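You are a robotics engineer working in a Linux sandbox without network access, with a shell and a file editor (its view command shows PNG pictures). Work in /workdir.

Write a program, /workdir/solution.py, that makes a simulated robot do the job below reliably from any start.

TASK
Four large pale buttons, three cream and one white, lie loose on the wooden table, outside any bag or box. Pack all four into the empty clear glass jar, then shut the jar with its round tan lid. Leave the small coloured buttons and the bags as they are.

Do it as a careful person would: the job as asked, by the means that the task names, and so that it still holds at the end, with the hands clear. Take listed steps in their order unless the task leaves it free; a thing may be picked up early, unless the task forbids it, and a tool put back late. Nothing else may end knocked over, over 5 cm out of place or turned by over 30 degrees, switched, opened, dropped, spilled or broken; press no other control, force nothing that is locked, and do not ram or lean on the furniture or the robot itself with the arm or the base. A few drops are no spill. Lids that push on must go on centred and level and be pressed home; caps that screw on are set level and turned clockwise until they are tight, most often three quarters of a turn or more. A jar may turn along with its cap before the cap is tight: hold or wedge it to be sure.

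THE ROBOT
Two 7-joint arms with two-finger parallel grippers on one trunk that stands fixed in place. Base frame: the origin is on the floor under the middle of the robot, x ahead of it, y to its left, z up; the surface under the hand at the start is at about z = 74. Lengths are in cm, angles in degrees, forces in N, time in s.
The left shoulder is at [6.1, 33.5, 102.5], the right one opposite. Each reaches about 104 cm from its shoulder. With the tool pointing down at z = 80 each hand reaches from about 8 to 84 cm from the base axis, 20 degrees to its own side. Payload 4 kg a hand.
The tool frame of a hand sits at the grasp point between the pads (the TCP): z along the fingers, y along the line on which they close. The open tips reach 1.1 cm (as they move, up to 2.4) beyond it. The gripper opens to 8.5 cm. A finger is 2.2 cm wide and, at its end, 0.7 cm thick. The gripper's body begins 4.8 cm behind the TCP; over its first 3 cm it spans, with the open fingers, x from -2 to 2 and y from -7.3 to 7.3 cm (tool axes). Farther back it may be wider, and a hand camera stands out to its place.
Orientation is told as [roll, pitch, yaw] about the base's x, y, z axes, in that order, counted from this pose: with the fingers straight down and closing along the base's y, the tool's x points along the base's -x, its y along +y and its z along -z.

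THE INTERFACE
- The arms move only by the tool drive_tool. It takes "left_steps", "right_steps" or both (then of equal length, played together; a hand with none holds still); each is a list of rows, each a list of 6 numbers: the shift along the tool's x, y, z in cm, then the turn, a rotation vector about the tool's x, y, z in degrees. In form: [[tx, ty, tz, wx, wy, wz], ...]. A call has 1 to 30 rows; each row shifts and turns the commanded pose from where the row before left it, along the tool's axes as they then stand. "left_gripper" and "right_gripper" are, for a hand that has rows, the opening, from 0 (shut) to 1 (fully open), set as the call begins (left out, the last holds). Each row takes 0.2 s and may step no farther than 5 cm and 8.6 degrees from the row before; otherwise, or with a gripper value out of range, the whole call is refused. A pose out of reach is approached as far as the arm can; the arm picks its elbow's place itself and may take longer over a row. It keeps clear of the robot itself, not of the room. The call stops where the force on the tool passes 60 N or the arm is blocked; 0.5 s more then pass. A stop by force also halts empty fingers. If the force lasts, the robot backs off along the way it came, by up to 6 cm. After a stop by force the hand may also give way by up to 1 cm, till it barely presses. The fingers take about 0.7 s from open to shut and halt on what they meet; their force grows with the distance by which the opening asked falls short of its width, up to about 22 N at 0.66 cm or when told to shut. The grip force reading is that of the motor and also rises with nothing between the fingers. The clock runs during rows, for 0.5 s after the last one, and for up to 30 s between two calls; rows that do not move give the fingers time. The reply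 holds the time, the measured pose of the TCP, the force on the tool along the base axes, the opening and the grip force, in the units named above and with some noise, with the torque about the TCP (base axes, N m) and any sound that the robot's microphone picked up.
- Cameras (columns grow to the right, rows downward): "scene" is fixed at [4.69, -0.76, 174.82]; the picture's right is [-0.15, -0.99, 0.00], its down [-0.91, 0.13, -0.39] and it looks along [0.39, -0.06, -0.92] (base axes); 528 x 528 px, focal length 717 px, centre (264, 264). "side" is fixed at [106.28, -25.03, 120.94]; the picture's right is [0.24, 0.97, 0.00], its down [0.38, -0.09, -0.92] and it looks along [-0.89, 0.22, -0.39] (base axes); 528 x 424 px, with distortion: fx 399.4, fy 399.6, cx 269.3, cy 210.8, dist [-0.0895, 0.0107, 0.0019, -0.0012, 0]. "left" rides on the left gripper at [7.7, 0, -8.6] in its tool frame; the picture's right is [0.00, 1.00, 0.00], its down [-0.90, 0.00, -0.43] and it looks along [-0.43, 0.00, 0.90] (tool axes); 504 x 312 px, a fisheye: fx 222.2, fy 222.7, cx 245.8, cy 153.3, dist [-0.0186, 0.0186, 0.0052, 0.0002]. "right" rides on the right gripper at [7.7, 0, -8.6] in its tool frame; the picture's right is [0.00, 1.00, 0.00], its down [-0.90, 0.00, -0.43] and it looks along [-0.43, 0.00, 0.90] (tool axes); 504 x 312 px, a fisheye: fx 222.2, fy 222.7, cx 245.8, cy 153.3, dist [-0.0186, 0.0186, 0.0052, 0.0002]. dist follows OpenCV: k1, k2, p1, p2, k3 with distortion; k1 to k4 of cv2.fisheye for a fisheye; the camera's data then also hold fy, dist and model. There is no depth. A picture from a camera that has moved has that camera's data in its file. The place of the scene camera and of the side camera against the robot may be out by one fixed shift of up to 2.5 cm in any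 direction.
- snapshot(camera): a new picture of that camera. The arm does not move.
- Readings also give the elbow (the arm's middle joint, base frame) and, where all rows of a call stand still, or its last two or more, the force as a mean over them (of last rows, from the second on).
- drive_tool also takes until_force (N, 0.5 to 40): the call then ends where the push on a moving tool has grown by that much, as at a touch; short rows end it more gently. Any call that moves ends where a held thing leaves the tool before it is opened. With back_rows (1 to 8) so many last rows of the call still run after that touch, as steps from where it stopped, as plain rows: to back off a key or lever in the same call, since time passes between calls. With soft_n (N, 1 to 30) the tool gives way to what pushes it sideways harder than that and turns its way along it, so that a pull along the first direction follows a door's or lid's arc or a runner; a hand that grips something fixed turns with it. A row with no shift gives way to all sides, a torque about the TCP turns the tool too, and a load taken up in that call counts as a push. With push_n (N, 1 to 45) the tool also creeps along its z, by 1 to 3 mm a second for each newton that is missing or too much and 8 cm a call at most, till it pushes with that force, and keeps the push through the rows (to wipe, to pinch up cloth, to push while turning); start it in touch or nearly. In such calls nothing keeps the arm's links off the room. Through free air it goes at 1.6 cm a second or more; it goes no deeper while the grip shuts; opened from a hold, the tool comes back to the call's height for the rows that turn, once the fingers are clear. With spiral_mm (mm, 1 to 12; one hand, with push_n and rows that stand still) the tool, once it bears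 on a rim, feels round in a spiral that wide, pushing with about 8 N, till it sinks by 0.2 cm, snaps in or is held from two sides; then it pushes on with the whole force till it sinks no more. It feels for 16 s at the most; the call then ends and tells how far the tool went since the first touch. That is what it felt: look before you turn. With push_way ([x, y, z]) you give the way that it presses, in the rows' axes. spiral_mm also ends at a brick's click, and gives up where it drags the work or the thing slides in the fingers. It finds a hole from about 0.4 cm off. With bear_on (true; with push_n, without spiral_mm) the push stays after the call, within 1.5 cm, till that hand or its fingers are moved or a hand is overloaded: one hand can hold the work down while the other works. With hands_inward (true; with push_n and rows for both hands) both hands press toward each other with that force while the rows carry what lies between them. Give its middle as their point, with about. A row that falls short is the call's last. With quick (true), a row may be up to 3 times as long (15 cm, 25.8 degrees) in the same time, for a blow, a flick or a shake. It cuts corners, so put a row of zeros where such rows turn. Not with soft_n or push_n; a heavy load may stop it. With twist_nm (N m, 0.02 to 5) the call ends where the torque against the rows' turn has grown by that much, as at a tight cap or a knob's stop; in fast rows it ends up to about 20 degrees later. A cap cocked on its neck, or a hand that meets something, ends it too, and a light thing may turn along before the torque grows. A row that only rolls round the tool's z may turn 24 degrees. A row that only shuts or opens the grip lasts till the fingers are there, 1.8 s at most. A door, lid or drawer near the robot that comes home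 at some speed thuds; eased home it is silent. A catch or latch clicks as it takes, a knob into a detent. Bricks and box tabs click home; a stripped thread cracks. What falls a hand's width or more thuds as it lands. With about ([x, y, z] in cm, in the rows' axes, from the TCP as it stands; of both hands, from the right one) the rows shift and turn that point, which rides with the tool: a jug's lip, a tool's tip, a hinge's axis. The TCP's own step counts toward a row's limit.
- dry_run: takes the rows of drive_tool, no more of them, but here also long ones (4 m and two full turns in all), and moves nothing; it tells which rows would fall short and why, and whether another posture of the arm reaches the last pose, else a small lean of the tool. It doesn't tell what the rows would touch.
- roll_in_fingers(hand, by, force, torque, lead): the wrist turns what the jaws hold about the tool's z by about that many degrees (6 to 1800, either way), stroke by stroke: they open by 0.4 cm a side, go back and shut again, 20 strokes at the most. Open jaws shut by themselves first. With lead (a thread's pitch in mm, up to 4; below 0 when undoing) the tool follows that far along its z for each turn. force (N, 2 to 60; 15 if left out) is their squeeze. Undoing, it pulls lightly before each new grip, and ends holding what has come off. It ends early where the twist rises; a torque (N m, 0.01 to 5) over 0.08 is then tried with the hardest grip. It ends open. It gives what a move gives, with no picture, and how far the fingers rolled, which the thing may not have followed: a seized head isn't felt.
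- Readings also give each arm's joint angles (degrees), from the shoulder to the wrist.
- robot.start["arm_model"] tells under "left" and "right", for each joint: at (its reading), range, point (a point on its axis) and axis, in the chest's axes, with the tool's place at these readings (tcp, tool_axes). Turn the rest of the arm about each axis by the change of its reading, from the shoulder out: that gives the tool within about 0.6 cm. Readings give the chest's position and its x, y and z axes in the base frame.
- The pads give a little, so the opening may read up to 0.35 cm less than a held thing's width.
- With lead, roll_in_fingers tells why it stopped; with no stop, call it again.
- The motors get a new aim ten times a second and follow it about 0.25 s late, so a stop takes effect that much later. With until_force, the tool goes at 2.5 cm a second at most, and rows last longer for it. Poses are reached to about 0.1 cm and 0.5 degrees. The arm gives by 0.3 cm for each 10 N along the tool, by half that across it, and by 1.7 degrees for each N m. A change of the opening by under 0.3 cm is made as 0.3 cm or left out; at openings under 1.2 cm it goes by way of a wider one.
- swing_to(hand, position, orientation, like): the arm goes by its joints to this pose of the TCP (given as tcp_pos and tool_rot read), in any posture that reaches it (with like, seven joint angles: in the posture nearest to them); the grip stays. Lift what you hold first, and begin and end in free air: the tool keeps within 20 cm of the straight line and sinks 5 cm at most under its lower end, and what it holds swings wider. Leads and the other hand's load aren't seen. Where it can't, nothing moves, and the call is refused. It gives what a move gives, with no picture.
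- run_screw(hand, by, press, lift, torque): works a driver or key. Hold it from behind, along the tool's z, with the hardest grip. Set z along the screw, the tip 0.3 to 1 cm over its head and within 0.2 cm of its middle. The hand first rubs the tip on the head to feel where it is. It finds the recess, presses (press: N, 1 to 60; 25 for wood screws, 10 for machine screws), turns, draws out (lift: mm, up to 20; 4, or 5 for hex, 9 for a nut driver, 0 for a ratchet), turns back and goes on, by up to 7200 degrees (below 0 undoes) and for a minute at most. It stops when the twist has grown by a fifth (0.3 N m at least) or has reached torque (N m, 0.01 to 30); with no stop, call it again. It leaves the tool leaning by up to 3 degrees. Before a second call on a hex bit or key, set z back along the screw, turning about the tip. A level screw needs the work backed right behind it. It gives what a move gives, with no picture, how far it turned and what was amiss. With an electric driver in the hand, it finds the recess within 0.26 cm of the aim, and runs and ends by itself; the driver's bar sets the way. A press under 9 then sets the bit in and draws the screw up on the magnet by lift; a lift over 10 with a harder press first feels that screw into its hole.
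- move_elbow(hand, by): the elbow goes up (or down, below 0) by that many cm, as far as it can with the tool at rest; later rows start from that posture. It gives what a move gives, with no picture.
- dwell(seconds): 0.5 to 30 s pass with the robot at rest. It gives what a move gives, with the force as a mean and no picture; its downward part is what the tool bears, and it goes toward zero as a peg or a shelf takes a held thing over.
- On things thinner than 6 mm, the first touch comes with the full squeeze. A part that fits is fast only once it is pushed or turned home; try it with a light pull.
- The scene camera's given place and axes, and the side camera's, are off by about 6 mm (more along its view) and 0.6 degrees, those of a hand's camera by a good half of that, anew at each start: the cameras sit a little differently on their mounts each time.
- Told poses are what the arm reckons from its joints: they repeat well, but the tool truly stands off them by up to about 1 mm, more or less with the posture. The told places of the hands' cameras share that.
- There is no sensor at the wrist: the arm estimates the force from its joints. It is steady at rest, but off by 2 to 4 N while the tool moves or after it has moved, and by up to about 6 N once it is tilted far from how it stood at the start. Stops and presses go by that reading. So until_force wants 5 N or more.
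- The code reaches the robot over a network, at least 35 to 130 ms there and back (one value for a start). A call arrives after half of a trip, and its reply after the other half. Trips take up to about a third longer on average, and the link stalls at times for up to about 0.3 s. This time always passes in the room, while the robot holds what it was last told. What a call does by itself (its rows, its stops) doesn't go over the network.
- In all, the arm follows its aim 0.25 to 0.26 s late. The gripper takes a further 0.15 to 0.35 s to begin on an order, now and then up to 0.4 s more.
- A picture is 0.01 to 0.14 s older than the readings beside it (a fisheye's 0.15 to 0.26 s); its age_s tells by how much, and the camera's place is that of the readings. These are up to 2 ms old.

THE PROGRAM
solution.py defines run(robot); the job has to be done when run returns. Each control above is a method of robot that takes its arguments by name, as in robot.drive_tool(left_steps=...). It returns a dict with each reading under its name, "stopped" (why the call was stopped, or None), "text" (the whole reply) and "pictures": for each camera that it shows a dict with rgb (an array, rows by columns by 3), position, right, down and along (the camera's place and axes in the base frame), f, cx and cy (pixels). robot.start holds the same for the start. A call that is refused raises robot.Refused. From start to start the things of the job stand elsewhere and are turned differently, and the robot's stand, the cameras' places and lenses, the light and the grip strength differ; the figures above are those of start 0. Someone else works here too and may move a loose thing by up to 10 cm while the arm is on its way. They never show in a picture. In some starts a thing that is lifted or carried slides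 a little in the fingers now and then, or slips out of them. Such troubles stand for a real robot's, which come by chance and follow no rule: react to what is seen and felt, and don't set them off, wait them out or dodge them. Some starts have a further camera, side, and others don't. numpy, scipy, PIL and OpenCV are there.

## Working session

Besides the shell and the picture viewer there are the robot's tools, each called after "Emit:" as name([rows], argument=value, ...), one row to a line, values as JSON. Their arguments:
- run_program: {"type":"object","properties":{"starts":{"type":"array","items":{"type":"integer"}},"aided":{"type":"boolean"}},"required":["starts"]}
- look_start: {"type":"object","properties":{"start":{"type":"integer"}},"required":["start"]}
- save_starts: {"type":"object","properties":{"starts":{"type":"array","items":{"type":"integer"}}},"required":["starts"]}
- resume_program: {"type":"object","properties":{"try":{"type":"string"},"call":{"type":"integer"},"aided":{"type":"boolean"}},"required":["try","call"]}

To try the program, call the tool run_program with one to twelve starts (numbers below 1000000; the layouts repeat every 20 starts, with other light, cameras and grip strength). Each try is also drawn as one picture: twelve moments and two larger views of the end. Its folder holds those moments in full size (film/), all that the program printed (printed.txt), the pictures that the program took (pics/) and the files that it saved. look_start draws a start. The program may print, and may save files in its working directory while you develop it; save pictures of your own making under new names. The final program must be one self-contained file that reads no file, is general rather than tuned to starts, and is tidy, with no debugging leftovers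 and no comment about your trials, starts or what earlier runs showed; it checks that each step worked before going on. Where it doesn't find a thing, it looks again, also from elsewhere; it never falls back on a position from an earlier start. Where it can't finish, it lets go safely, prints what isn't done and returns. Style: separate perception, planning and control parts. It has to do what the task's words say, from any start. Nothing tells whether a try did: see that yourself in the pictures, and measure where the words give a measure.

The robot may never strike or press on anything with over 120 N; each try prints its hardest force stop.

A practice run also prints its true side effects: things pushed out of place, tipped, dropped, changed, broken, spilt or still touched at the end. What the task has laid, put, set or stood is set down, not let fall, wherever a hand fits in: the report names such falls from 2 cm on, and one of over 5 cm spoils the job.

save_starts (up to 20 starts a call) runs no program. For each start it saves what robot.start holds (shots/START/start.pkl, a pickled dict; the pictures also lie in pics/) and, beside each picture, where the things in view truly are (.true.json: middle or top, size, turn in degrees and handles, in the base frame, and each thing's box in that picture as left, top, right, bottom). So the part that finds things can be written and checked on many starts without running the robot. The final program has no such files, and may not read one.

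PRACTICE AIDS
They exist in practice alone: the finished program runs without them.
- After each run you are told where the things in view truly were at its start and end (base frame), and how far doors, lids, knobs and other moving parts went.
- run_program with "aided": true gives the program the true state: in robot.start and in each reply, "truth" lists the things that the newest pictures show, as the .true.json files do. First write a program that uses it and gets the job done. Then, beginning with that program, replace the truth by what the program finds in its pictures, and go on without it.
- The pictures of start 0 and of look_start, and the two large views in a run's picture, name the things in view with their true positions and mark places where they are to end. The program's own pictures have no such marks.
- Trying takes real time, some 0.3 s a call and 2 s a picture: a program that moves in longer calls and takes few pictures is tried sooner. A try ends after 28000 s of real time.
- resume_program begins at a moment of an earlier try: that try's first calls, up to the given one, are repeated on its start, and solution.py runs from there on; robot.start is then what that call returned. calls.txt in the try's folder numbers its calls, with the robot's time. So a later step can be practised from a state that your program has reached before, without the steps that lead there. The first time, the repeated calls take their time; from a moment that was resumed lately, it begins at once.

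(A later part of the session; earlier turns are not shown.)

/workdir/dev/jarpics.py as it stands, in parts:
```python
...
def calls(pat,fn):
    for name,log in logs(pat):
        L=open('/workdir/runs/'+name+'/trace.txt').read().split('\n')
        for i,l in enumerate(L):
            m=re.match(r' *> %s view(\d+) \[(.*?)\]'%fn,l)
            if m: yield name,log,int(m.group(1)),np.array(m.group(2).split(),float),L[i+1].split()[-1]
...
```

```bash
cd /workdir && sed -n 520,980p solution.py
```

```text
def turned(axes, turn):
    return axes @ Rotation.from_rotvec(turn, degrees=True).as_matrix()


def at_z(pose, z):
    return pose._replace(position=at_height(pose.position[:2], z))


def raised(pose, by):
    return at_z(pose, pose.position[2] + by)


def pose_with(tool_point, place, yaw, lean):
    """The pose that brings a point given in the tool's axes to this place."""
    return Pose(place - tool_axes(yaw, lean) @ tool_point, yaw, lean)


def overlook(xy, z, yaw, lean):
    """The pose from which the hand camera looks down on this place."""
    pose = pose_with(OVERLOOKED, at_height(xy, z), yaw, lean)
    return at_z(pose, max(pose.position[2], HOVER_Z))


class Reach:
    """What one arm can reach: a shell round its shoulder for the wrist, and the yaws of its last joint."""

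    def __init__(self, start, side):
        model = start['arm_model'][side]
        joints = np.array(model['point'])
        upper, fore = np.linalg.norm(joints[3] - joints[1]), np.linalg.norm(joints[5] - joints[3])
        self.sign = 1 if side == 'left' else -1
        self.shoulder = np.array(start['chest position']) + joints[1] @ np.array(start['chest axes'])
        self.hand = np.linalg.norm(model['tcp'] - joints[5])
        self.longest, self.shortest = np.sqrt(
            upper ** 2 + fore ** 2 + 2 * upper * fore * np.cos(np.radians(model['range'][3])))

    def margin(self, pose):
        span = np.linalg.norm(pose.position - self.hand * tool_axes(pose.yaw, pose.lean)[:, 2] - self.shoulder)
        return min(span - self.shortest, self.longest - span)

    def yaw(self, xy, turn):
        """The yaw that is turned outward by so much from the arm's bearing to this place."""
        return np.degrees(np.arctan2(xy[1] - self.shoulder[1], xy[0] - self.shoulder[0])) + self.sign * turn

    def viewpoint(self, xy, turn):
        """A pose high over this place, or as near to it as the arm gets."""
        pose = Pose(at_height(xy, SURVEY_Z), self.yaw(xy, turn), 0.0)
        away = at_height(pose.position[:2] - self.shoulder[:2], 0.0)
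        poses = (pose._replace(position=pose.position - share * away) for share in np.arange(0, 0.6, 0.02))
        return next((nearer for nearer in poses if self.margin(nearer) > 2.0), pose)

    def survey(self, level):
        return [self.viewpoint((x, self.sign * y), turn) for x, y, turn in SURVEYS[level]]

    def park(self):
        return Pose(np.array([44.0, self.sign * 50.0, SURVEY_Z]), self.sign * 45.0, 0.0)

    def choose(self, xy, leans, build, cost, liked_yaw=None):
        """The cheapest way of working at a place. build(yaw, lean) gives the poses, the working one first."""
        liked_yaw = self.yaw(xy, 50) if liked_yaw is None else liked_yaw
        best = Choice(np.inf, None)
        for lean in leans:
            for yaw in self.yaw(xy, np.arange(20, 281, 10)):
                price = 0.3 * abs(lean) + abs(yaw - liked_yaw) / 100
                if price < best.cost:
                    poses = build(yaw, lean)
                    margin = min(self.margin(pose) for pose in poses + [at_z(poses[0], HOVER_Z)])
                    price += (0.3 * max(0.0, 3 - margin) + cost(poses[0])) if margin > 0.8 else np.inf
                    if price < best.cost:
                        best = Choice(price, poses[0])
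        return best


def finger_points(opening):
    half, tip = opening / 2, tip_reach(opening)
    return lattice([-1.1, 0, 1.1], [-half - 0.8, -half, half, half + 0.8], tip - np.array([0, 1, 2, 3.3]))


def body_points(opening):
    """Points on the links, knuckles, housing and camera of a hand, in the tool's axes."""
    half, tip = opening / 2, tip_reach(opening)
    links, knuckle = half + np.array([0, 1.5, 3.1]), min(7.4, 6.2 + half / 4)
    return np.vstack([
        lattice([-1.5, 0, 1.5], np.r_[links, -links], tip - np.array([3.9, 5.0])),
        lattice([-2, 0, 2], np.linspace(-knuckle, knuckle, 11), [-5, -7, -9.5]),
        *(at_height(3.9 * directions(18), z) for z in (-9.8, -12, -14)),
        lattice([-5.7, -4.5, -3.2], [-2, 0, 2], [-8.1, -10, -12.2]),
        lattice([5, 6.8, 8.5, 10.2], [-1.4, 1.4], [-8.3, -10, -12.5])])


def crowding(pose, opening, cylinders, wood):
    """What it costs to bring the hand straight down to this pose; BLOCKED if it would meet a known thing."""
    axes = tool_axes(pose.yaw, pose.lean)
    fingers, body = (pose.position + part(opening) @ axes.T for part in (finger_points, body_points))
    points = np.vstack([fingers, body])
    gap = min((np.maximum(np.linalg.norm(points[:, :2] - thing.xy, axis=1) - thing.radius,
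                          points[:, 2] - thing.top).min() for thing in cylinders), default=np.inf)
    if gap < 0.35:
        return BLOCKED
    return 2.5 * max(0.0, 1.5 - gap) + 6 * wood.clutter(fingers) + 3 * wood.clutter(body)


def hidden(top, pose, cylinders):
    """Whether a low thing lies between this button and the camera of a hand that comes down on it."""
    before = top[:2] + 1.8 * tool_axes(pose.yaw)[:2, 0]
    return any(top[2] + 1 < thing.top < RIM_Z and distance(before, thing.xy) < thing.radius for thing in cylinders)


def sameness(pose, failed):
    """What it costs to close the fingers along nearly the same line as in tries that failed."""
    return sum(3 * np.cos(np.radians(pose.yaw - yaw)) ** 8 for yaw in failed)


def pinch_pose(top, yaw, lean):
    """The pose at which the fingertips stand on either side of the button that has its top here."""
    axes = tool_axes(yaw, lean)
    downhill = -np.sign(lean) * axes[:, 0]
    inset = min(1.1, 0.08 / abs(np.tan(np.radians(lean)))) if lean else 0.0
    corner = at_height(top[:2] + inset * downhill[:2], top[2] - BUTTON_HEIGHT)
    return Pose(corner - 1.1 * downhill - tip_reach(PINCH_OPENING) * axes[:, 2], yaw, lean)


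def plan_pinch(reach, top, cylinders, wood, failed=(), leans=LEANS):
    def cost(pose):
        return (crowding(pose, PINCH_OPENING, cylinders, wood) + sameness(pose, failed)
                + 5 * hidden(top, pose, cylinders))

    return reach.choose(top, leans, lambda yaw, lean: [pinch_pose(top, yaw, lean)], cost)


def release_pose(jar, yaw, lean):
    return pose_with(np.array([0, 0, tip_reach(RELEASE_OPENING)]), at_height(jar, RIM_Z - RELEASE_DEPTH), yaw, lean)


def plan_at_jar(reach, jar, liked_yaw=None, leans=LEANS[:9]):
    """A pose in the jar's mouth whose yaw and lean also allow the look into the jar."""
    return reach.choose(jar, leans, lambda yaw, lean: [release_pose(jar, yaw, lean), overlook(jar, RIM_Z, yaw, lean)],
                        lambda pose: 0.0, liked_yaw)


def jar_grip_pose(jar, yaw, lean):
    return Pose(at_height(jar, RIM_Z - 1.5), yaw, lean)


def roomier_place(jar, crowded, cylinders, wood):
    """A place on bare table, a little way from the jar's present one, that leaves more room at the crowded one."""
    def price(xy):
        room = min((distance(xy, thing.xy) - thing.radius - JAR_RADIUS for thing in cylinders), default=1.0)
        return 5 * max(0.0, 0.5 - room) + 10 * wood.clutter(xy + JAR_RADIUS * directions(12)) - distance(xy, crowded)

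    return min(jar + 3.5 * directions(16), key=price)


def plan_jar_slide(reach, jar, goal):
    """A grip across the jar, with the fingers closing along the way that it is to slide."""
    way = (goal - jar) / distance(goal, jar)
    return reach.choose(jar, LEANS[:3], lambda yaw, lean: [jar_grip_pose(xy, yaw, lean) for xy in (jar, goal)],
                        lambda pose: 5 * abs(tool_axes(pose.yaw)[:2, 0] @ way))


def lid_grip_pose(top, yaw, lean):
    """The pose at which the open fingers span the lid's flange and end at its lower edge."""
    return pose_with(np.array([0, 0, 0.05]), top, yaw, lean)


def plan_lid_grip(reach, top, cylinders, wood, failed=(), leans=LEANS[:9]):
    return reach.choose(top[:2], leans, lambda yaw, lean: [lid_grip_pose(top, yaw, lean)],
                        lambda pose: crowding(pose, FULL_OPENING, cylinders, wood) + sameness(pose, failed))


def press_pose(top, yaw, lean):
    """The pose at which the lowest part of the shut fingertips touches this point."""
    return pose_with(np.array([-1.1 * np.sign(round(lean)), 0, tip_reach(0.0)]), top, yaw, lean)


def handover_place(jar):
    """Where the hands meet to pass the lid: between the arms, and not over the jar."""
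    return np.array([54.0 if jar[0] < 46 else 38.0, -8.0, RIM_Z + 11.0])


def facing_inward(sign, pose):
    """The axes of a tool that is tipped from this pose, pointing down, to pointing at the other arm."""
    return Rotation.from_euler('x', -90 * sign, degrees=True).as_matrix() @ tool_axes(pose.yaw, pose.lean)


def free_place(reaches, near, cylinders, wood):
    """A place on bare table, clear of the other things, that both arms reach with ease."""
    def price(xy):
        pose = Pose(at_height(xy, LID_Z), 0.0, 0.0)
        margin = min(reach.margin(at_z(pose, z)) for reach in reaches for z in (LID_Z, HOVER_Z))
        room = min([8.0] + [distance(xy, thing.xy) - thing.radius - (thing.top - TABLE_Z) / 2 for thing in cylinders])
        clutter = wood.clutter(np.vstack([xy + radius * directions(12) for radius in (2, 5, 8)]))
        return 5 * max(0.0, 4 - margin) + 5 * (8.0 - room) + 100 * clutter + distance(xy, near) / 10

    return min(grid((26, -24), (66, 24), 2.0).reshape(-1, 2), key=price)


# ------------------------------------------------------------------- control

STILL = [0.0] * 6
FREE_STEP, CARRY_STEP = 4.0, 1.5  # per row: a loaded hand goes gently
BUTTON_WIDTHS, LID_WIDTHS = (0.15, 2.45), (7.4, 8.25)  # what the opening reads when the thing is held
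USUAL_POSTURE = np.array([-62.0, 40.0, -65.0, 75.0, 35.0, 85.0, 130.0])  # elbow up and out, wrist unwound


class Unfinished(Exception):
    """The job cannot be carried on."""


class Arm:
    """Moves one arm to poses in the base frame, and looks through its camera."""

    def __init__(self, robot, side):
        self.robot, self.side = robot, side
        self.reach = Reach(robot.start, side)
        self.yaw, self.lean, self.grip_lean, self.widths = 0.0, 0.0, 0.0, None
        self.parked, self.snapped, self.let_slip = False, False, False
        self.read(robot.start)
        self.aim, self.aim_axes = self.position, self.axes
        self.camera = HandCamera(robot.start['pictures'][side], self.position, self.axes)

    def read(self, reply):
        roll, lean, yaw = reply[self.side + '_tool_rot']
        self.axes = tool_axes(yaw, lean, roll)
        if self.upright:
            self.yaw, self.lean = self.yaw + (yaw - self.yaw + 180) % 360 - 180, lean
        self.position = np.array(reply[self.side + '_tcp_pos'], float)
        self.opening = reply[self.side + '_opening']
        self.joints = np.array(reply[self.side + '_joint angles'], float)
        if self.holding and ('left the tool' in (reply['stopped'] or '') or self.opening < self.widths[0]):
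            self.widths, self.let_slip = None, True
        self.snapped |= any('heard' in line and 'snap' in line for line in reply.get('text', '').splitlines())

    @property
    def pose(self):
        return Pose(self.position.copy(), self.yaw, self.lean)

    @property
    def upright(self):
        return self.axes[2, 2] < -0.7

    @property
    def holding(self):
        return self.widths is not None

    def picture(self):
        return self.robot.snapshot(camera=self.side)['pictures'][self.side]

    def look(self):
        return self.camera.view(self.picture(), self.position, self.axes)

    def sweep(self, poses, opening=FULL_OPENING):
        """The views from these poses. The first ones with open fingers also calibrate the camera."""
        shots = []
        for pose in poses:
            self.travel(pose, None if self.holding else opening)
            shots.append((self.picture(), self.position, self.axes))
        if not self.camera.calibrated and self.opening > FULL_OPENING - 0.1:
            self.camera.calibrate([shot[0] for shot in shots], self.opening)
        return [self.camera.view(*shot) for shot in shots]

    def drive(self, rows, opening=None, **options):
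        """Play rows and keep track of the pose that the arm is aiming at. Returns why it stopped early, or None."""
        options[self.side + '_steps'] = rows
        if opening is not None:
            options[self.side + '_gripper'] = opening / FULL_OPENING
        reply = self.robot.drive_tool(**options)
        self.read(reply)
        self.parked = False
        for row in rows:
            self.aim = self.aim + self.aim_axes @ row[:3]
            self.aim_axes = turned(self.aim_axes, row[3:])
        miss, twist = self.position - self.aim, turn_between(self.aim_axes, self.axes)
        lost = reply['stopped'] or 'push_n' in options or np.linalg.norm(miss) > 0.35 or np.linalg.norm(twist) > 1.5
        share = 1.0 if lost else 0.4
        self.aim, self.aim_axes = self.aim + share * miss, turned(self.aim_axes, share * twist)
        return reply['stopped']

    def rows_to(self, goal, step, axes_at, angle=0.0):
        """Rows along a straight line, while the tool falls in with axes_at(share), which turn by this angle."""
        astray = turn_between(axes_at(0.0), self.aim_axes)
        count = int(np.ceil(max(np.linalg.norm(goal - self.aim) / step, (angle + np.linalg.norm(astray)) / 7.5, 1)))
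        axes = [turned(axes_at(share), (1 - share) * astray) for share in np.linspace(0, 1, count + 1)]
        return [np.r_[(goal - self.aim) @ before / count, turn_between(before, after)].tolist()
                for before, after in zip(axes, axes[1:])] + [STILL]

    def glide(self, position, axes, step=2.0, **options):
        """Go straight to any place and attitude of the tool. False if the arm was stopped or fell short."""
        for _ in range(3):
            if self.drive(self.rows_to(position, step, lambda share: axes)[:24], **options):
                return False
            if np.linalg.norm(self.position - position) < 0.3 and np.linalg.norm(turn_between(self.axes, axes)) < 2:
                return True
        return False

    def move(self, pose, step=FREE_STEP, opening=None, **options):
        """Go straight to a pose, turning through every yaw between. False if the arm was stopped or fell short."""
        for _ in range(6):
            yaw, lean = pose.yaw - self.yaw, pose.lean - self.lean
            rows = self.rows_to(pose.position, step,
                                lambda share: tool_axes(self.yaw + share * yaw, self.lean + share * lean),
                                np.hypot(yaw, lean))
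            if self.drive(rows[:24], opening, **options):
                return False
            if len(rows) <= 24 and np.linalg.norm(self.position - pose.position) < 0.3 and abs(self.yaw - pose.yaw) < 2:
                return True
        return False

    def rise(self, z=HOVER_Z):
        return self.position[2] > z - 0.5 or self.move(at_z(self.pose, z), step=3.0)

    def travel(self, pose, opening=None):
        """Go to a pose above the things on the table: up first, then across, then down."""
        self.let_slip = False
        z = max(self.position[2], pose.position[2])
        above = (at_z(pose, height) for height in np.arange(z, pose.position[2] + 3, -3.0))
        across = next((high for high in above if self.reach.margin(high) > 2.0), pose)
        step = CARRY_STEP if self.holding else FREE_STEP
        return (self.rise(max(z - 6, HOVER_Z)) and self.move(across, step, opening)
                and (across is pose or self.move(pose, min(step, 2.5))))

    def settle(self, pose, **options):
        """Go to a pose, and take out what is left of the error across the table."""
        self.move(pose, step=0.5, **options)
        for _ in range(3):
            error = at_height(pose.position[:2] - self.position[:2], 0.0)
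            if np.linalg.norm(error) < 0.05 or self.drive([np.r_[error @ self.aim_axes, 0, 0, 0].tolist(), STILL]):
                return

    def feel_down(self, z, step=0.25):
        """Go straight down as far as z. True if the hand met something on the way."""
        depth = self.aim[2] - z
        count = int(np.clip(np.ceil(depth / step), 1, 30))
        return bool(self.drive([np.r_[-self.aim_axes[2] * depth / count, 0, 0, 0].tolist()] * count, until_force=6))

    def grip(self, opening):
        self.widths = None
        self.drive([STILL], opening)

    def take(self, widths):
        """Shut the fingers. True if they halt on something of such a width; else they open as they were."""
        opening = self.opening
        self.grip(0.0)
        if widths[0] < self.opening < widths[1]:
            self.widths, self.grip_lean, self.snapped = widths, round(self.lean), False
        else:
            self.grip(min(opening + 0.05, FULL_OPENING))
        return self.holding

    def set_down(self, pose, opening):
        """Lower the held thing until it rests, then let go."""
        self.travel(at_z(pose, HOVER_Z))
        if self.move(raised(pose, 2.0), step=0.6, until_force=10):
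            self.feel_down(pose.position[2] - 1.0)
        self.grip(opening)
        self.rise()

    def face_inward(self, pose):
        """Go to a pose and tip the tool toward the other arm; if the posture forbids it, by way of the usual one."""
        for _ in range(2):
            if self.travel(pose) and self.glide(pose.position, facing_inward(self.reach.sign, pose)):
                return True
            if self.let_slip:
                break
            self.move(pose)
            self.park()
        return False

    def park(self):
        """Leave the table to the other arm, in the posture for which the yaws are planned."""
        if self.parked:
            return
        pose = self.reach.park()
        self.rise(SURVEY_Z - 6)
        arrived = self.move(pose, CARRY_STEP) if self.holding else self.move(pose, opening=FULL_OPENING)
        if not arrived or np.abs(self.joints - USUAL_POSTURE).max() > 40:
            try:
                self.read(self.robot.swing_to(hand=self.side, position=pose.position.tolist(),
                                              orientation=[0.0, 0.0, pose.yaw], like=USUAL_POSTURE.tolist()))
                self.yaw = pose.yaw + (self.yaw - pose.yaw + 180) % 360 - 180
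                self.aim, self.aim_axes = self.position, self.axes
            except self.robot.Refused:
                pass
        self.parked = True


class Thing:
    """A loose thing: where the middle of its top was last seen, and how the tries to take it went."""

    def __init__(self, xy, z):
        self.top = at_height(xy[:2], z)
        self.failed_yaws, self.misses, self.jar_checked, self.flat = [], 0, False, True

    @property
    def xy(self):
        return self.top[:2]

    def seen_at(self, top):
        """Note a new sighting. True if it is so far from the last that the way to take it must be planned anew."""
        moved = distance(top, self.top) > 1.0 or abs(top[2] - self.top[2]) > 0.3
        self.top = top
        return moved


def least_doubted(sightings, refuted, doubt=0.3):
    """Sightings as places, the best first; those where a closer look found nothing count for less."""
    def worth(sighting):
        return sighting[0] * doubt ** sum(distance(sighting[1], place) < 2.0 for place in refuted)

    return [xy for _, xy in sorted(sightings, key=worth, reverse=True)]


class Table:
    """What is known of the things on the table, and the looks that keep it up to date."""

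    def __init__(self, arms):
        self.arms = arms
        self.wood = WoodMap()
        self.jar, self.lid, self.buttons, self.less_likely = None, None, [], []
        self.surveyed = False
        self.no_jar, self.no_lid, self.no_button = [], [], []
        self.marks, self.lookalikes = [], []  # pale spots and discs that the first survey passed over
        self.picks, self.packed, self.maybe_packed = 0, 0, 0

    def make_room(self, arm):
        for other in self.arms:
            if other is not arm:
                other.park()

    def hover(self, arm, pose, opening, thing):
        """The view from above the pose at which this thing is to be taken; None if the arm does not get there."""
        self.make_room(arm)
        if arm.travel(at_z(pose, HOVER_Z), opening):
            return arm.look()
        thing.failed_yaws.append(pose.yaw)
        return None

    def loose_cylinders(self, but=None):
        """The loose things, except for this one and for what it lies on."""
        floor = TABLE_Z if but is None or but is self.lid else but.top[2] - BUTTON_HEIGHT
        loose = [(self.lid, LID_RADIUS - 0.2)] + [(button, BUTTON_RADIUS) for button in self.buttons]
        return [Cylinder(thing.xy, radius, thing.top[2]) for thing, radius in loose
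                if thing not in (None, but) and (floor < TABLE_Z + 1 or thing.top[2] > floor + 0.7)]

    def cylinders(self, but=None):
        return self.loose_cylinders(but) + ([] if self.jar is None else [Cylinder(self.jar, JAR_RADIUS, RIM_Z)])

    def outside_jar(self, xy):
        return self.jar is None or distance(xy, self.jar) > JAR_RADIUS

    def survey(self, level):
        """Look the table over with both empty hands, and note whatever is not known yet."""
        views = []
        for arm in sorted(self.arms, key=lambda arm: arm.parked):
            self.make_room(arm)
            views += arm.sweep(arm.reach.survey(level % len(SURVEYS)))
        if self.jar is None:
            self.note_jar(views, *WORKSPACE)
        if self.lid is None:
            self.note_lid(views)
```

```bash
cd /workdir && sed -n 980,1450p solution.py
```

```text
            self.note_lid(views)
        self.note_buttons(views)
        self.wood.add(views, [] if self.surveyed else self.loose_cylinders())
        self.surveyed = True

    def note_jar(self, views, low, high):
        places = least_doubted(find_jar(views, low, high), self.no_jar, 0.65)
        self.jar = next((xy for xy in places if any(plan_at_jar(arm.reach, xy).pose for arm in self.arms)), None)

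    def note_lid(self, views):
        sightings = [(score, at_height(xy, LID_Z)) for score, xy in find_lid(views, *WORKSPACE)]
        if self.jar is not None:
            sightings += [(score, at_height(xy, SHUT_Z)) for score, xy in find_lid(views, *square(self.jar, 9), SHUT_Z)]
        self.lid = next((Thing(top, top[2]) for top in least_doubted(sightings, self.no_lid)), None)

    def note_buttons(self, views):
        discs = [(score, circle.centre) for view in views for score, circle in find_buttons(view, *WORKSPACE)]
        specks = [(0.4 * contrast, xy) for view in views for contrast, xy in pale_specks(view, *WORKSPACE)
                  if self.is_new(xy)]
        places = least_doubted(merge_sightings(discs + specks, 0.3), self.no_button)
        buttons = [Thing(xy, TABLE_Z + BUTTON_HEIGHT) for xy in places if self.could_be_button(xy)]
        missing = BUTTON_COUNT - self.packed
        self.buttons, self.less_likely = buttons[:missing], buttons[missing:missing + 3]
        if not self.surveyed:
            chosen = [button.xy for button in self.buttons]
            self.lookalikes = [xy for _, xy in discs if not near_any(xy, chosen, 2.0)]
            self.marks = [xy for view in views for _, xy in pale_specks(view, *WORKSPACE, 0.13)
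                          if not near_any(xy, chosen, 3.0)]

    def is_new(self, xy):
        """Whether something pale at this place has come there since the first survey."""
        return self.wood.was_bare(xy) and not near_any(xy, self.marks, 1.5)

    def could_be_button(self, xy):
        """Once every button has been in hand, what has lain in its place from the first is something else."""
        return self.outside_jar(xy) and not (self.picks >= BUTTON_COUNT and near_any(xy, self.lookalikes, 1.4))

    def give_up(self, button):
        """Forget a sighting that came to nothing, and take up the next likeliest in its stead."""
        self.buttons.remove(button)
        self.no_button.append(button.xy)
        self.buttons, self.less_likely = self.buttons + self.less_likely[:1], self.less_likely[1:]

    def visit_jar(self, arm, leans=LEANS[:9]):
        """The view into the jar from above, after a search if it has gone; None if this arm cannot get it."""
        last_seen, searches = self.jar, 0
        for _ in range(10):
            if self.jar is None:
                poses = [arm.reach.viewpoint(last_seen + offset, 25 + 60 * (searches % 3))
                         for offset in ((-2, -8), (12, 0), (-2, 8))]
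                self.note_jar(arm.sweep(poses, arm.opening), *(square(last_seen, 20) if searches < 2 else WORKSPACE))
                searches += 1
                continue
            pose = plan_at_jar(arm.reach, self.jar, arm.yaw, leans).pose
            if pose is None:
                return None
            if not arm.travel(overlook(self.jar, RIM_Z, pose.yaw, pose.lean)) and arm.let_slip:
                return None
            view = arm.look()
            rim = fit_rim(view, self.jar)
            if rim is None:
                self.no_jar.append(self.jar)
            elif distance(rim, self.jar) < 1.0:
                self.jar = rim
                return view
            self.jar = rim
        raise Unfinished('the jar was not found')

    def check_jar(self):
        """Make sure of the jar's place, with the arm that gets there most easily."""
        for _ in range(4):
            arm = min(self.arms, key=lambda arm: plan_at_jar(arm.reach, self.jar).cost + arm.parked)
            self.make_room(arm)
            if self.visit_jar(arm) is not None:
                return
        raise Unfinished('the jar is out of reach')

    def slide_jar(self, thing):
        """Slide the jar a little way from a thing that lies too close to it for the hand."""
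        self.check_jar()
        goal = roomier_place(self.jar, thing.xy, self.loose_cylinders(thing), self.wood)
        (_, pose), arm = min(((plan_jar_slide(arm.reach, self.jar, goal), arm) for arm in self.arms),
                             key=lambda option: option[0].cost + option[1].parked)
        if pose is None:
            return
        self.make_room(arm)
        arm.travel(at_z(pose, HOVER_Z), FULL_OPENING)
        arm.settle(raised(pose, 3.6))
        if not arm.feel_down(pose.position[2]) and arm.take(LID_WIDTHS):
            arm.move(arm.pose._replace(position=at_height(goal, arm.position[2])), step=0.25, until_force=15)
            self.jar = arm.position[:2]
        arm.grip(FULL_OPENING)
        self.check_jar()

    def jar_in_doubt(self, view, thing):
        """Whether the jar, near enough to have been put in the hand's way, does not show at its place."""
        if thing.jar_checked or distance(thing.xy, self.jar) > 22 or jar_shows(view, self.jar):
            return False
        thing.jar_checked = True
        return True

    def spot_button(self, view, button, reach):
        """The top of the button, if it is within reach of where it was last seen. Notes whether it lies flat."""
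        def could_be(xy, within):
            others = [other.xy for other in self.buttons if other is not button]
            return distance(xy, button.xy) < within and self.could_be_button(xy) and not near_any(xy, others, 1.2)

        z = button.top[2] - BUTTON_HEIGHT / 2
        discs = [(score - 0.03 * distance(circle.centre, button.xy), circle)
                 for score, circle in find_buttons(view, *square(button.xy, reach + 2), z)
                 if score > 0.15 and could_be(circle.centre, reach)]
        button.flat = bool(discs)
        if not discs:
            return next((at_height(xy, button.top[2]) for _, xy in pale_specks(view, *square(button.xy, 5))
                         if could_be(xy, 2.5) and self.is_new(xy)), None)
        middle = button_middle(view, max(discs, key=lambda disc: disc[0])[1], z)
        if self.lid is not None and middle[2] > BUTTON_Z + 0.5 and distance(middle, self.lid.xy) < LID_RADIUS:
            middle = view.on_level(middle, self.lid.top[2] + BUTTON_HEIGHT / 2)
        return middle + [0, 0, BUTTON_HEIGHT / 2]

    def free_place(self, near):
        return free_place([arm.reach for arm in self.arms], near, self.cylinders(), self.wood)


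class Packer:
    """Puts the buttons into the jar."""

    def __init__(self, table):
        self.table = table

    def run(self):
        table, searches = self.table, 0
        for _ in range(60):
            if table.packed >= BUTTON_COUNT or not table.buttons and searches > len(SURVEYS):
                break
            if not table.buttons:
                table.survey(searches)
                searches += 1
            elif self.next_step():
                searches = 0
        if table.packed + table.maybe_packed < BUTTON_COUNT:
            raise Unfinished(f'only {table.packed} of the {BUTTON_COUNT} buttons are in the jar, and it is left open')
        if table.packed < BUTTON_COUNT:
            print('A button that slipped over the jar is nowhere on the table; it is taken to lie among the others.')

    def plan(self):
        """The easiest button to take next, the arm for it, and the choice of how to pinch it."""
        table, options = self.table, []
        for arm in table.arms:
            extra = 0.7 * arm.parked + min(20.0, plan_at_jar(arm.reach, table.jar).cost)
            for button in table.buttons:
                choice = plan_pinch(arm.reach, button.top, table.cylinders(button), table.wood, button.failed_yaws)
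                cost = choice.cost + extra + distance(button.xy, arm.reach.shoulder) / 40
                options.append((cost, button, arm, choice))
        return min(options, key=lambda option: option[0])[1:]

    def next_step(self):
        """Look at a button from above and do what its place calls for. True if it was picked up."""
        table = self.table
        button, arm, (cost, pose) = self.plan()
        if pose is None or button.misses >= 2 or len(button.failed_yaws) >= 6:
            table.give_up(button)
            return False
        view = table.hover(arm, pose, PINCH_OPENING, button)
        if view is None:
            return False
        if table.jar_in_doubt(view, button):
            table.check_jar()
            return False
        if not self.confirm(view, button, 13.0, pose):
            return False
        beside_jar = distance(button.xy, table.jar) < 7.5
        if cost >= BLOCKED or beside_jar and len(button.failed_yaws) >= 2:
            button.failed_yaws.append(pose.yaw)
            if beside_jar:
                table.slide_jar(button)
            return False
        if not self.pick(arm, button, pose):
            return False
        table.buttons.remove(button)
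        table.picks += 1
        table.maybe_packed = min(table.maybe_packed, BUTTON_COUNT - table.packed - 1)
        self.deliver(arm)
        return True

    def confirm(self, view, button, reach, pose):
        """Note the button's place in this view. False if it is not there, or not where the pose was planned for."""
        top = self.table.spot_button(view, button, reach)
        if top is None:
            button.misses += 1
            button.failed_yaws.append(pose.yaw)
        return top is not None and not button.seen_at(top)

    def pick(self, arm, button, pose):
        """Take a button by its edge, after a last look from close by. True if it is in the fingers."""
        if arm.move(raised(pinch_pose(button.top, pose.yaw, pose.lean), 3.0), step=0.6, until_force=10):
            if not self.confirm(arm.look(), button, 1.5, pose):
                return False
            if self.pinch(arm, button, pinch_pose(button.top, pose.yaw, pose.lean)):
                return True
            button.misses += not button.flat
        button.failed_yaws.append(pose.yaw)
        return False

    @staticmethod
    def pinch(arm, button, pose):
        """Feel for the ground beside the button, and close the fingers just clear of it, so as to gather no film."""
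        leeway = (0.22 if button.top[2] < TABLE_Z + 0.6 else 0.5) + 0.06 * len(button.failed_yaws)
        arm.move(raised(pose, 1.2), step=0.6, until_force=10)
        if not arm.feel_down(pose.position[2] - 1.0) or arm.position[2] > pose.position[2] + leeway:
            return False
        arm.move(raised(arm.pose, PINCH_CLEARANCE))
        if arm.take(BUTTON_WIDTHS) and button.flat and arm.opening < 1.6 * BUTTON_RADIUS:
            arm.grip(PINCH_OPENING)  # the button has tipped up, so something may be caught with it
        return arm.holding

    def deliver(self, arm):
        """Bring the held button into the jar, or within reach of the other arm."""
        table = self.table
        for _ in range(4):
            view = table.visit_jar(arm) if arm.rise() else None
            if view is None or not arm.holding:
                break
            pose = release_pose(table.jar, arm.yaw, arm.lean)
            if arm.move(at_z(pose, HOVER_Z - 1.5), step=CARRY_STEP):
                arm.move(pose, step=0.5, until_force=6)
            if arm.holding and arm.position[2] < pose.position[2] + 1.2 and jar_shows(arm.look(), table.jar):
                arm.grip(RELEASE_OPENING)
                self.count_in(arm, released=True)
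                return
            if not arm.holding:
                break
        if arm.holding:
            self.set_down(arm)
            table.check_jar()
            return
        print('A button slipped out of the fingers.')
        if distance(arm.position, table.jar) < 12:
            self.count_in(arm, released=False)

    def count_in(self, arm, released):
        """Look into the jar to see whether the button has arrived there."""
        table, aimed_at = self.table, self.table.jar
        table.maybe_packed += 1
        view = table.visit_jar(arm)
        if view is not None:
            arrived = released and distance(table.jar, aimed_at) < 1.5 and pale_area(view, table.jar) > 1.5
            gain = min(table.maybe_packed, max(int(arrived), buttons_in_jar(view, table.jar) - table.packed))
            table.packed, table.maybe_packed = table.packed + gain, table.maybe_packed - gain

    def set_down(self, arm):
        table = self.table
        button = Thing(table.free_place(arm.position), TABLE_Z + BUTTON_HEIGHT)
        pose = plan_pinch(arm.reach, button.top, table.cylinders(), table.wood, leans=(arm.grip_lean,)).pose
        arm.set_down(pose or pinch_pose(button.top, arm.reach.yaw(button.xy, 50), 0), PINCH_OPENING)
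        table.buttons.append(button)


class Closer:
    """Puts the lid on the jar and presses it home."""

    NUDGES = np.vstack([np.zeros((2, 2)), 0.16 * directions(6)[[0, 3, 1, 4, 2, 5]]])

    def __init__(self, table):
        self.table, self.shut = table, False

    def run(self):
        table, searches = self.table, 0
        for _ in range(30):
            if table.lid is None and searches > len(SURVEYS):
                raise Unfinished('the buttons are in the jar, but the lid was not found')
            if table.lid is None:
                table.survey(searches)
                searches += 1
            elif self.next_step():
                searches = 0
            if self.shut:
                return
        raise Unfinished('the buttons are in the jar, but the lid could not be pressed home')

    def plan(self):
        """The arm and the choice of grip for the lid: one that also gets it onto the jar, if there is any."""
        table, lid, options = self.table, self.table.lid, []
        cylinders = table.cylinders(lid) if lid.top[2] < RIM_Z else []
        for arm in table.arms:
            for lean in LEANS[:9]:
                choice = plan_lid_grip(arm.reach, lid.top, cylinders, table.wood, lid.failed_yaws, (lean,))
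                onward = min(30.0, plan_at_jar(arm.reach, table.jar, None, (lean,)).cost)
                options.append((choice.cost + onward + 0.7 * arm.parked, arm, choice))
        return min(options, key=lambda option: option[0])[1:]

    def next_step(self):
        """Look at the lid from above and do what its place calls for. True if it was picked up."""
        table, lid = self.table, self.table.lid
        arm, (cost, pose) = self.plan()
        if pose is None or lid.misses >= 2:
            table.no_lid.append(lid.xy)
            table.lid = None
            return False
        view = table.hover(arm, pose, FULL_OPENING, lid)
        if view is None or self.confirm(view, 12.0, pose) is None:
            return False
        if lid.top[2] > RIM_Z:
            self.shut = self.press(arm)
            if self.shut:
                return False
            arm.travel(at_z(pose, HOVER_Z), FULL_OPENING)
        elif table.jar_in_doubt(view, lid):
            table.check_jar()
            return False
        elif cost >= BLOCKED:
            table.slide_jar(lid)
            return False
        taken = self.pick(arm, pose)
        if taken is not None:
            self.deliver(self.turn_over(arm) if taken.upturned else arm)
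        return taken is not None

    def confirm(self, view, reach, pose, sides=(False, True)):
        """The lid's pose in this view. None if it is not there, or not where the hand's pose was planned for."""
        lid = self.table.lid
        seen = spot_lid(view, lid.xy, reach, lid.top[2], sides)
        if seen is None:
            lid.misses += 1
            lid.failed_yaws.append(pose.yaw)
        return None if seen is None or lid.seen_at(at_height(seen.top[:2], lid.top[2])) else seen

    def pick(self, arm, pose):
        """Take the lid by its flange, after a last look from close by. Returns how it lay, or None."""
        lid = self.table.lid
        if arm.move(raised(lid_grip_pose(lid.top, pose.yaw, pose.lean), 3.0), step=0.6, until_force=10):
            view = arm.look()
            seen = self.confirm(view, 1.5, pose, [lid_is_upturned(view, lid.top)])
            if seen is None:
                return None
            top = seen.top if abs(seen.top[2] - lid.top[2]) > 0.4 else lid.top
            grip = raised(lid_grip_pose(top, pose.yaw, pose.lean), -UPTURNED_DEPTH * seen.upturned)
            arm.settle(raised(grip, 2.4))
            arm.feel_down(grip.position[2], step=0.3)
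            if arm.position[2] < grip.position[2] + 0.5 and arm.take(LID_WIDTHS):
                return seen
        lid.failed_yaws.append(pose.yaw)
        return None

    def turn_over(self, giver):
        """Pass an upturned lid to the other hand, which takes it from its top. Returns the arm that had it last."""
        taker = next(arm for arm in self.table.arms if arm is not giver)
        place, way = handover_place(self.table.jar), np.array([0.0, giver.reach.sign, 0.0])
        offered = Pose(place + (LID_HEIGHT - UPTURNED_DEPTH) * way, 50.0 * giver.reach.sign, giver.grip_lean)
        waiting = Pose(place - 12.0 * way, 140.0 * taker.reach.sign, 0.0)
        passed = giver.face_inward(offered) and taker.face_inward(waiting) and self.take_over(taker, place)
        if passed:
            giver.grip(FULL_OPENING)
        for arm, pose in ((giver, offered._replace(position=place + 12.0 * way)), (taker, waiting)):
            if not arm.upright:
                arm.glide(pose.position, arm.axes, step=1.0)
                arm.glide(pose.position, tool_axes(pose.yaw, pose.lean))
        holder = taker if passed else giver
        self.table.make_room(holder)
        return holder

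    @staticmethod
    def take_over(arm, place):
        """Close the fingers on the flange of the lid that the other hand holds out with its top at this place."""
        if not arm.glide(place - 3.0 * arm.axes[:, 2], arm.axes, step=0.6, until_force=10):
            return False
        down = tool_axes(0.0)
        lid = fit_offered_lid(arm.camera.view(arm.picture(), np.zeros(3), down), 3.0)
        top = arm.position + arm.axes @ (lid.top @ down)
        axes = turned(arm.axes, np.degrees(np.cross(lid.axis @ down, [0, 0, 1])))
        taken = (lid.support > 0.5 and arm.glide(top - 2.0 * axes[:, 2], axes, step=0.4)
                 and arm.glide(top - 0.05 * axes[:, 2], axes, step=0.3, until_force=6) and arm.take(LID_WIDTHS))
        arm.grip_lean = 0
        return taken

    def deliver(self, arm):
        """Set the held lid into the jar's mouth, or else back on the table."""
        table = self.table
        for nudge in self.NUDGES:
            view = table.visit_jar(arm, (arm.grip_lean,)) if arm.holding and arm.rise() else None
            if view is None or not arm.holding:
                break
            if self.seat(arm, view, table.jar + nudge):
                arm.grip(FULL_OPENING)
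                table.lid = Thing(table.jar, SHUT_Z)
                return
        if arm.holding:
            self.set_down(arm)
            table.check_jar()
            return
        print('The lid slipped out of the fingers.')
        arm.robot.dwell(seconds=2)
        table.lid = Thing(arm.position, LID_Z if table.outside_jar(arm.position) else SHUT_Z)

    @staticmethod
    def seat(arm, view, xy):
        """Lower the lid, level, onto the mouth. True if its plug went in."""
        held = fit_held_lid(view, arm.position, arm.axes)
        if held.support < 0.5:
            held = held._replace(top=arm.position, axis=np.array([0, 0, 1.0]))
        tilt = np.degrees(np.arcsin(np.cross([0, 0, 1], held.axis) @ arm.axes[:, 1]))
        if abs(tilt) > 3.5:
            arm.grip_lean = arm.lean - tilt
        pose = pose_with((held.top - arm.position) @ arm.axes, at_height(xy, SHUT_Z), arm.yaw, arm.grip_lean)
        if not arm.move(raised(pose, 2.6), step=CARRY_STEP):
            return False
        arm.settle(raised(pose, 1.6), until_force=8)
        if not arm.holding or not arm.feel_down(pose.position[2] - 0.7, step=0.15) or not arm.holding:
            return False
        rest = fit_held_lid(arm.look(), arm.position, arm.axes)
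        if rest.support < 0.5:
            return arm.position[2] < pose.position[2] + 0.6
        return rest.top[2] < SHUT_Z + 0.55 and rest.axis[2] > np.cos(np.radians(5))

    def set_down(self, arm):
        table = self.table
        table.lid = None
        lid = Thing(table.free_place(arm.position), LID_Z)
        pose = plan_lid_grip(arm.reach, lid.top, table.cylinders(), table.wood, leans=(arm.grip_lean,)).pose
        arm.set_down(pose or lid_grip_pose(lid.top, arm.reach.yaw(lid.xy, 50), 0), FULL_OPENING)
        table.lid = lid

    def press(self, arm):
        """Press on the lid's middle with shut fingers. True if it has snapped in, or stays down at its depth."""
        pose = press_pose(self.table.lid.top, arm.yaw, arm.lean)
        arm.grip(0.0)
        if not self.lid_is_down(arm, pose, 0.45):
            return False
        for force in (15, 25, 35, 45):
            arm.drive([STILL] * 5, push_n=force, push_way=(-arm.axes[2]).tolist())
            if force >= 25 and any(hand.snapped for hand in self.table.arms):
                return True
        arm.move(raised(arm.pose, -1.7), step=0.1)  # the arm's give turns this into a last push of 50 to 60 N
        return self.lid_is_down(arm, pose, 0.2) or arm.snapped

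    @staticmethod
    def lid_is_down(arm, pose, leeway):
        arm.move(raised(pose, 1.6), step=1.5)
        return arm.feel_down(pose.position[2] - 0.8, step=0.2) and arm.position[2] < pose.position[2] + leeway


def find_things(table):
    """Survey the table until the jar is found, and make sure of it from above."""
    for level in range(len(SURVEYS)):
        table.survey(level)
        if table.jar is not None:
            table.check_jar()
            return
    raise Unfinished('the jar was not found')


def run(robot):
    arms = [Arm(robot, side) for side in ('left', 'right')]
    table = Table(arms)
    packer, closer = Packer(table), Closer(table)
    try:
        for arm in arms:
            arm.park()
        find_things(table)
        packer.run()
        closer.run()
        print('The buttons are in the jar and its lid is pressed home.')
    except (Unfinished, robot.Refused) as trouble:
        print(f'Not done: {trouble}.')
    for arm in sorted(arms, key=lambda arm: arm.parked):
        with suppress(robot.Refused):
            if arm.holding:
                (closer if arm.opening > LID_WIDTHS[0] else packer).set_down(arm)
            arm.park()
```

```bash
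cd /workdir && for d in runs/027_start* runs/028_start*; do python - "$d" <<'E'
import sys
L=[l.split() for l in open(sys.argv[1]+'/calls.txt')]
i=max(k for k,l in enumerate(L) if l[3]=='snapshot')
t=[float(l[1]) for l in L[i:]]
print(sys.argv[1][-3:], len(t)-1, 'calls after last look:', [round(b-a,1) for a,b in zip(t,t[1:])])
E
cmp -s $d/solution.py solution.py || echo "DIFFERENT FILE $d"; done; grep -l . runs/02[78]_start*/printed.txt | xargs grep -c -i slipped | grep -v ':0'
```

```text
101 8 calls after last look: [1.6, 1.0, 2.9, 1.5, 1.6, 1.6, 0.9, 3.5]
102 8 calls after last look: [1.8, 0.9, 3.0, 1.6, 1.5, 1.5, 1.0, 3.5]
103 8 calls after last look: [1.8, 0.9, 2.5, 1.5, 1.6, 1.5, 1.0, 3.5]
104 8 calls after last look: [1.8, 1.0, 2.7, 1.5, 1.6, 1.5, 1.0, 2.7]
105 8 calls after last look: [1.8, 0.9, 2.6, 1.6, 1.5, 1.6, 0.9, 3.1]
106 8 calls after last look: [2.0, 1.1, 2.8, 1.6, 1.6, 1.6, 1.1, 4.1]
107 9 calls after last look: [1.6, 1.0, 2.6, 1.5, 1.6, 1.5, 1.0, 3.4, 5.4]
108 8 calls after last look: [1.8, 1.0, 3.0, 1.5, 1.6, 1.6, 0.9, 3.8]
109 8 calls after last look: [2.1, 1.0, 2.6, 1.6, 1.6, 1.6, 1.1, 3.3]
110 8 calls after last look: [2.0, 1.0, 2.5, 1.6, 1.5, 1.6, 0.9, 2.6]
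111 8 calls after last look: [1.9, 1.0, 2.5, 1.7, 1.7, 1.6, 1.0, 4.0]
112 8 calls after last look: [2.0, 1.0, 2.7, 1.6, 1.5, 1.6, 1.0, 2.7]
113 8 calls after last look: [1.8, 1.2, 2.5, 1.6, 1.7, 1.6, 1.0, 2.6]
114 8 calls after last look: [1.9, 1.0, 2.9, 1.6, 1.6, 1.6, 1.1, 3.4]
115 8 calls after last look: [1.7, 0.9, 2.7, 1.5, 1.6, 1.5, 1.0, 2.5]
116 8 calls after last look: [1.9, 0.9, 2.7, 1.6, 1.6, 1.5, 1.2, 3.5]
117 8 calls after last look: [1.8, 1.0, 3.0, 1.6, 1.6, 1.6, 1.0, 4.0]
118 8 calls after last look: [1.8, 1.0, 2.8, 1.5, 1.6, 1.5, 1.0, 3.9]
119 8 calls after last look: [2.5, 0.9, 2.6, 1.5, 1.6, 1.5, 1.0, 3.5]
120 8 calls after last look: [1.9, 0.9, 2.8, 1.5, 1.6, 1.6, 0.9, 3.4]
runs/027_start106/printed.txt:1
runs/027_start107/printed.txt:2
runs/027_start108/printed.txt:1
runs/027_start109/printed.txt:1
runs/028_start113/printed.txt:1
runs/028_start117/printed.txt:1
```

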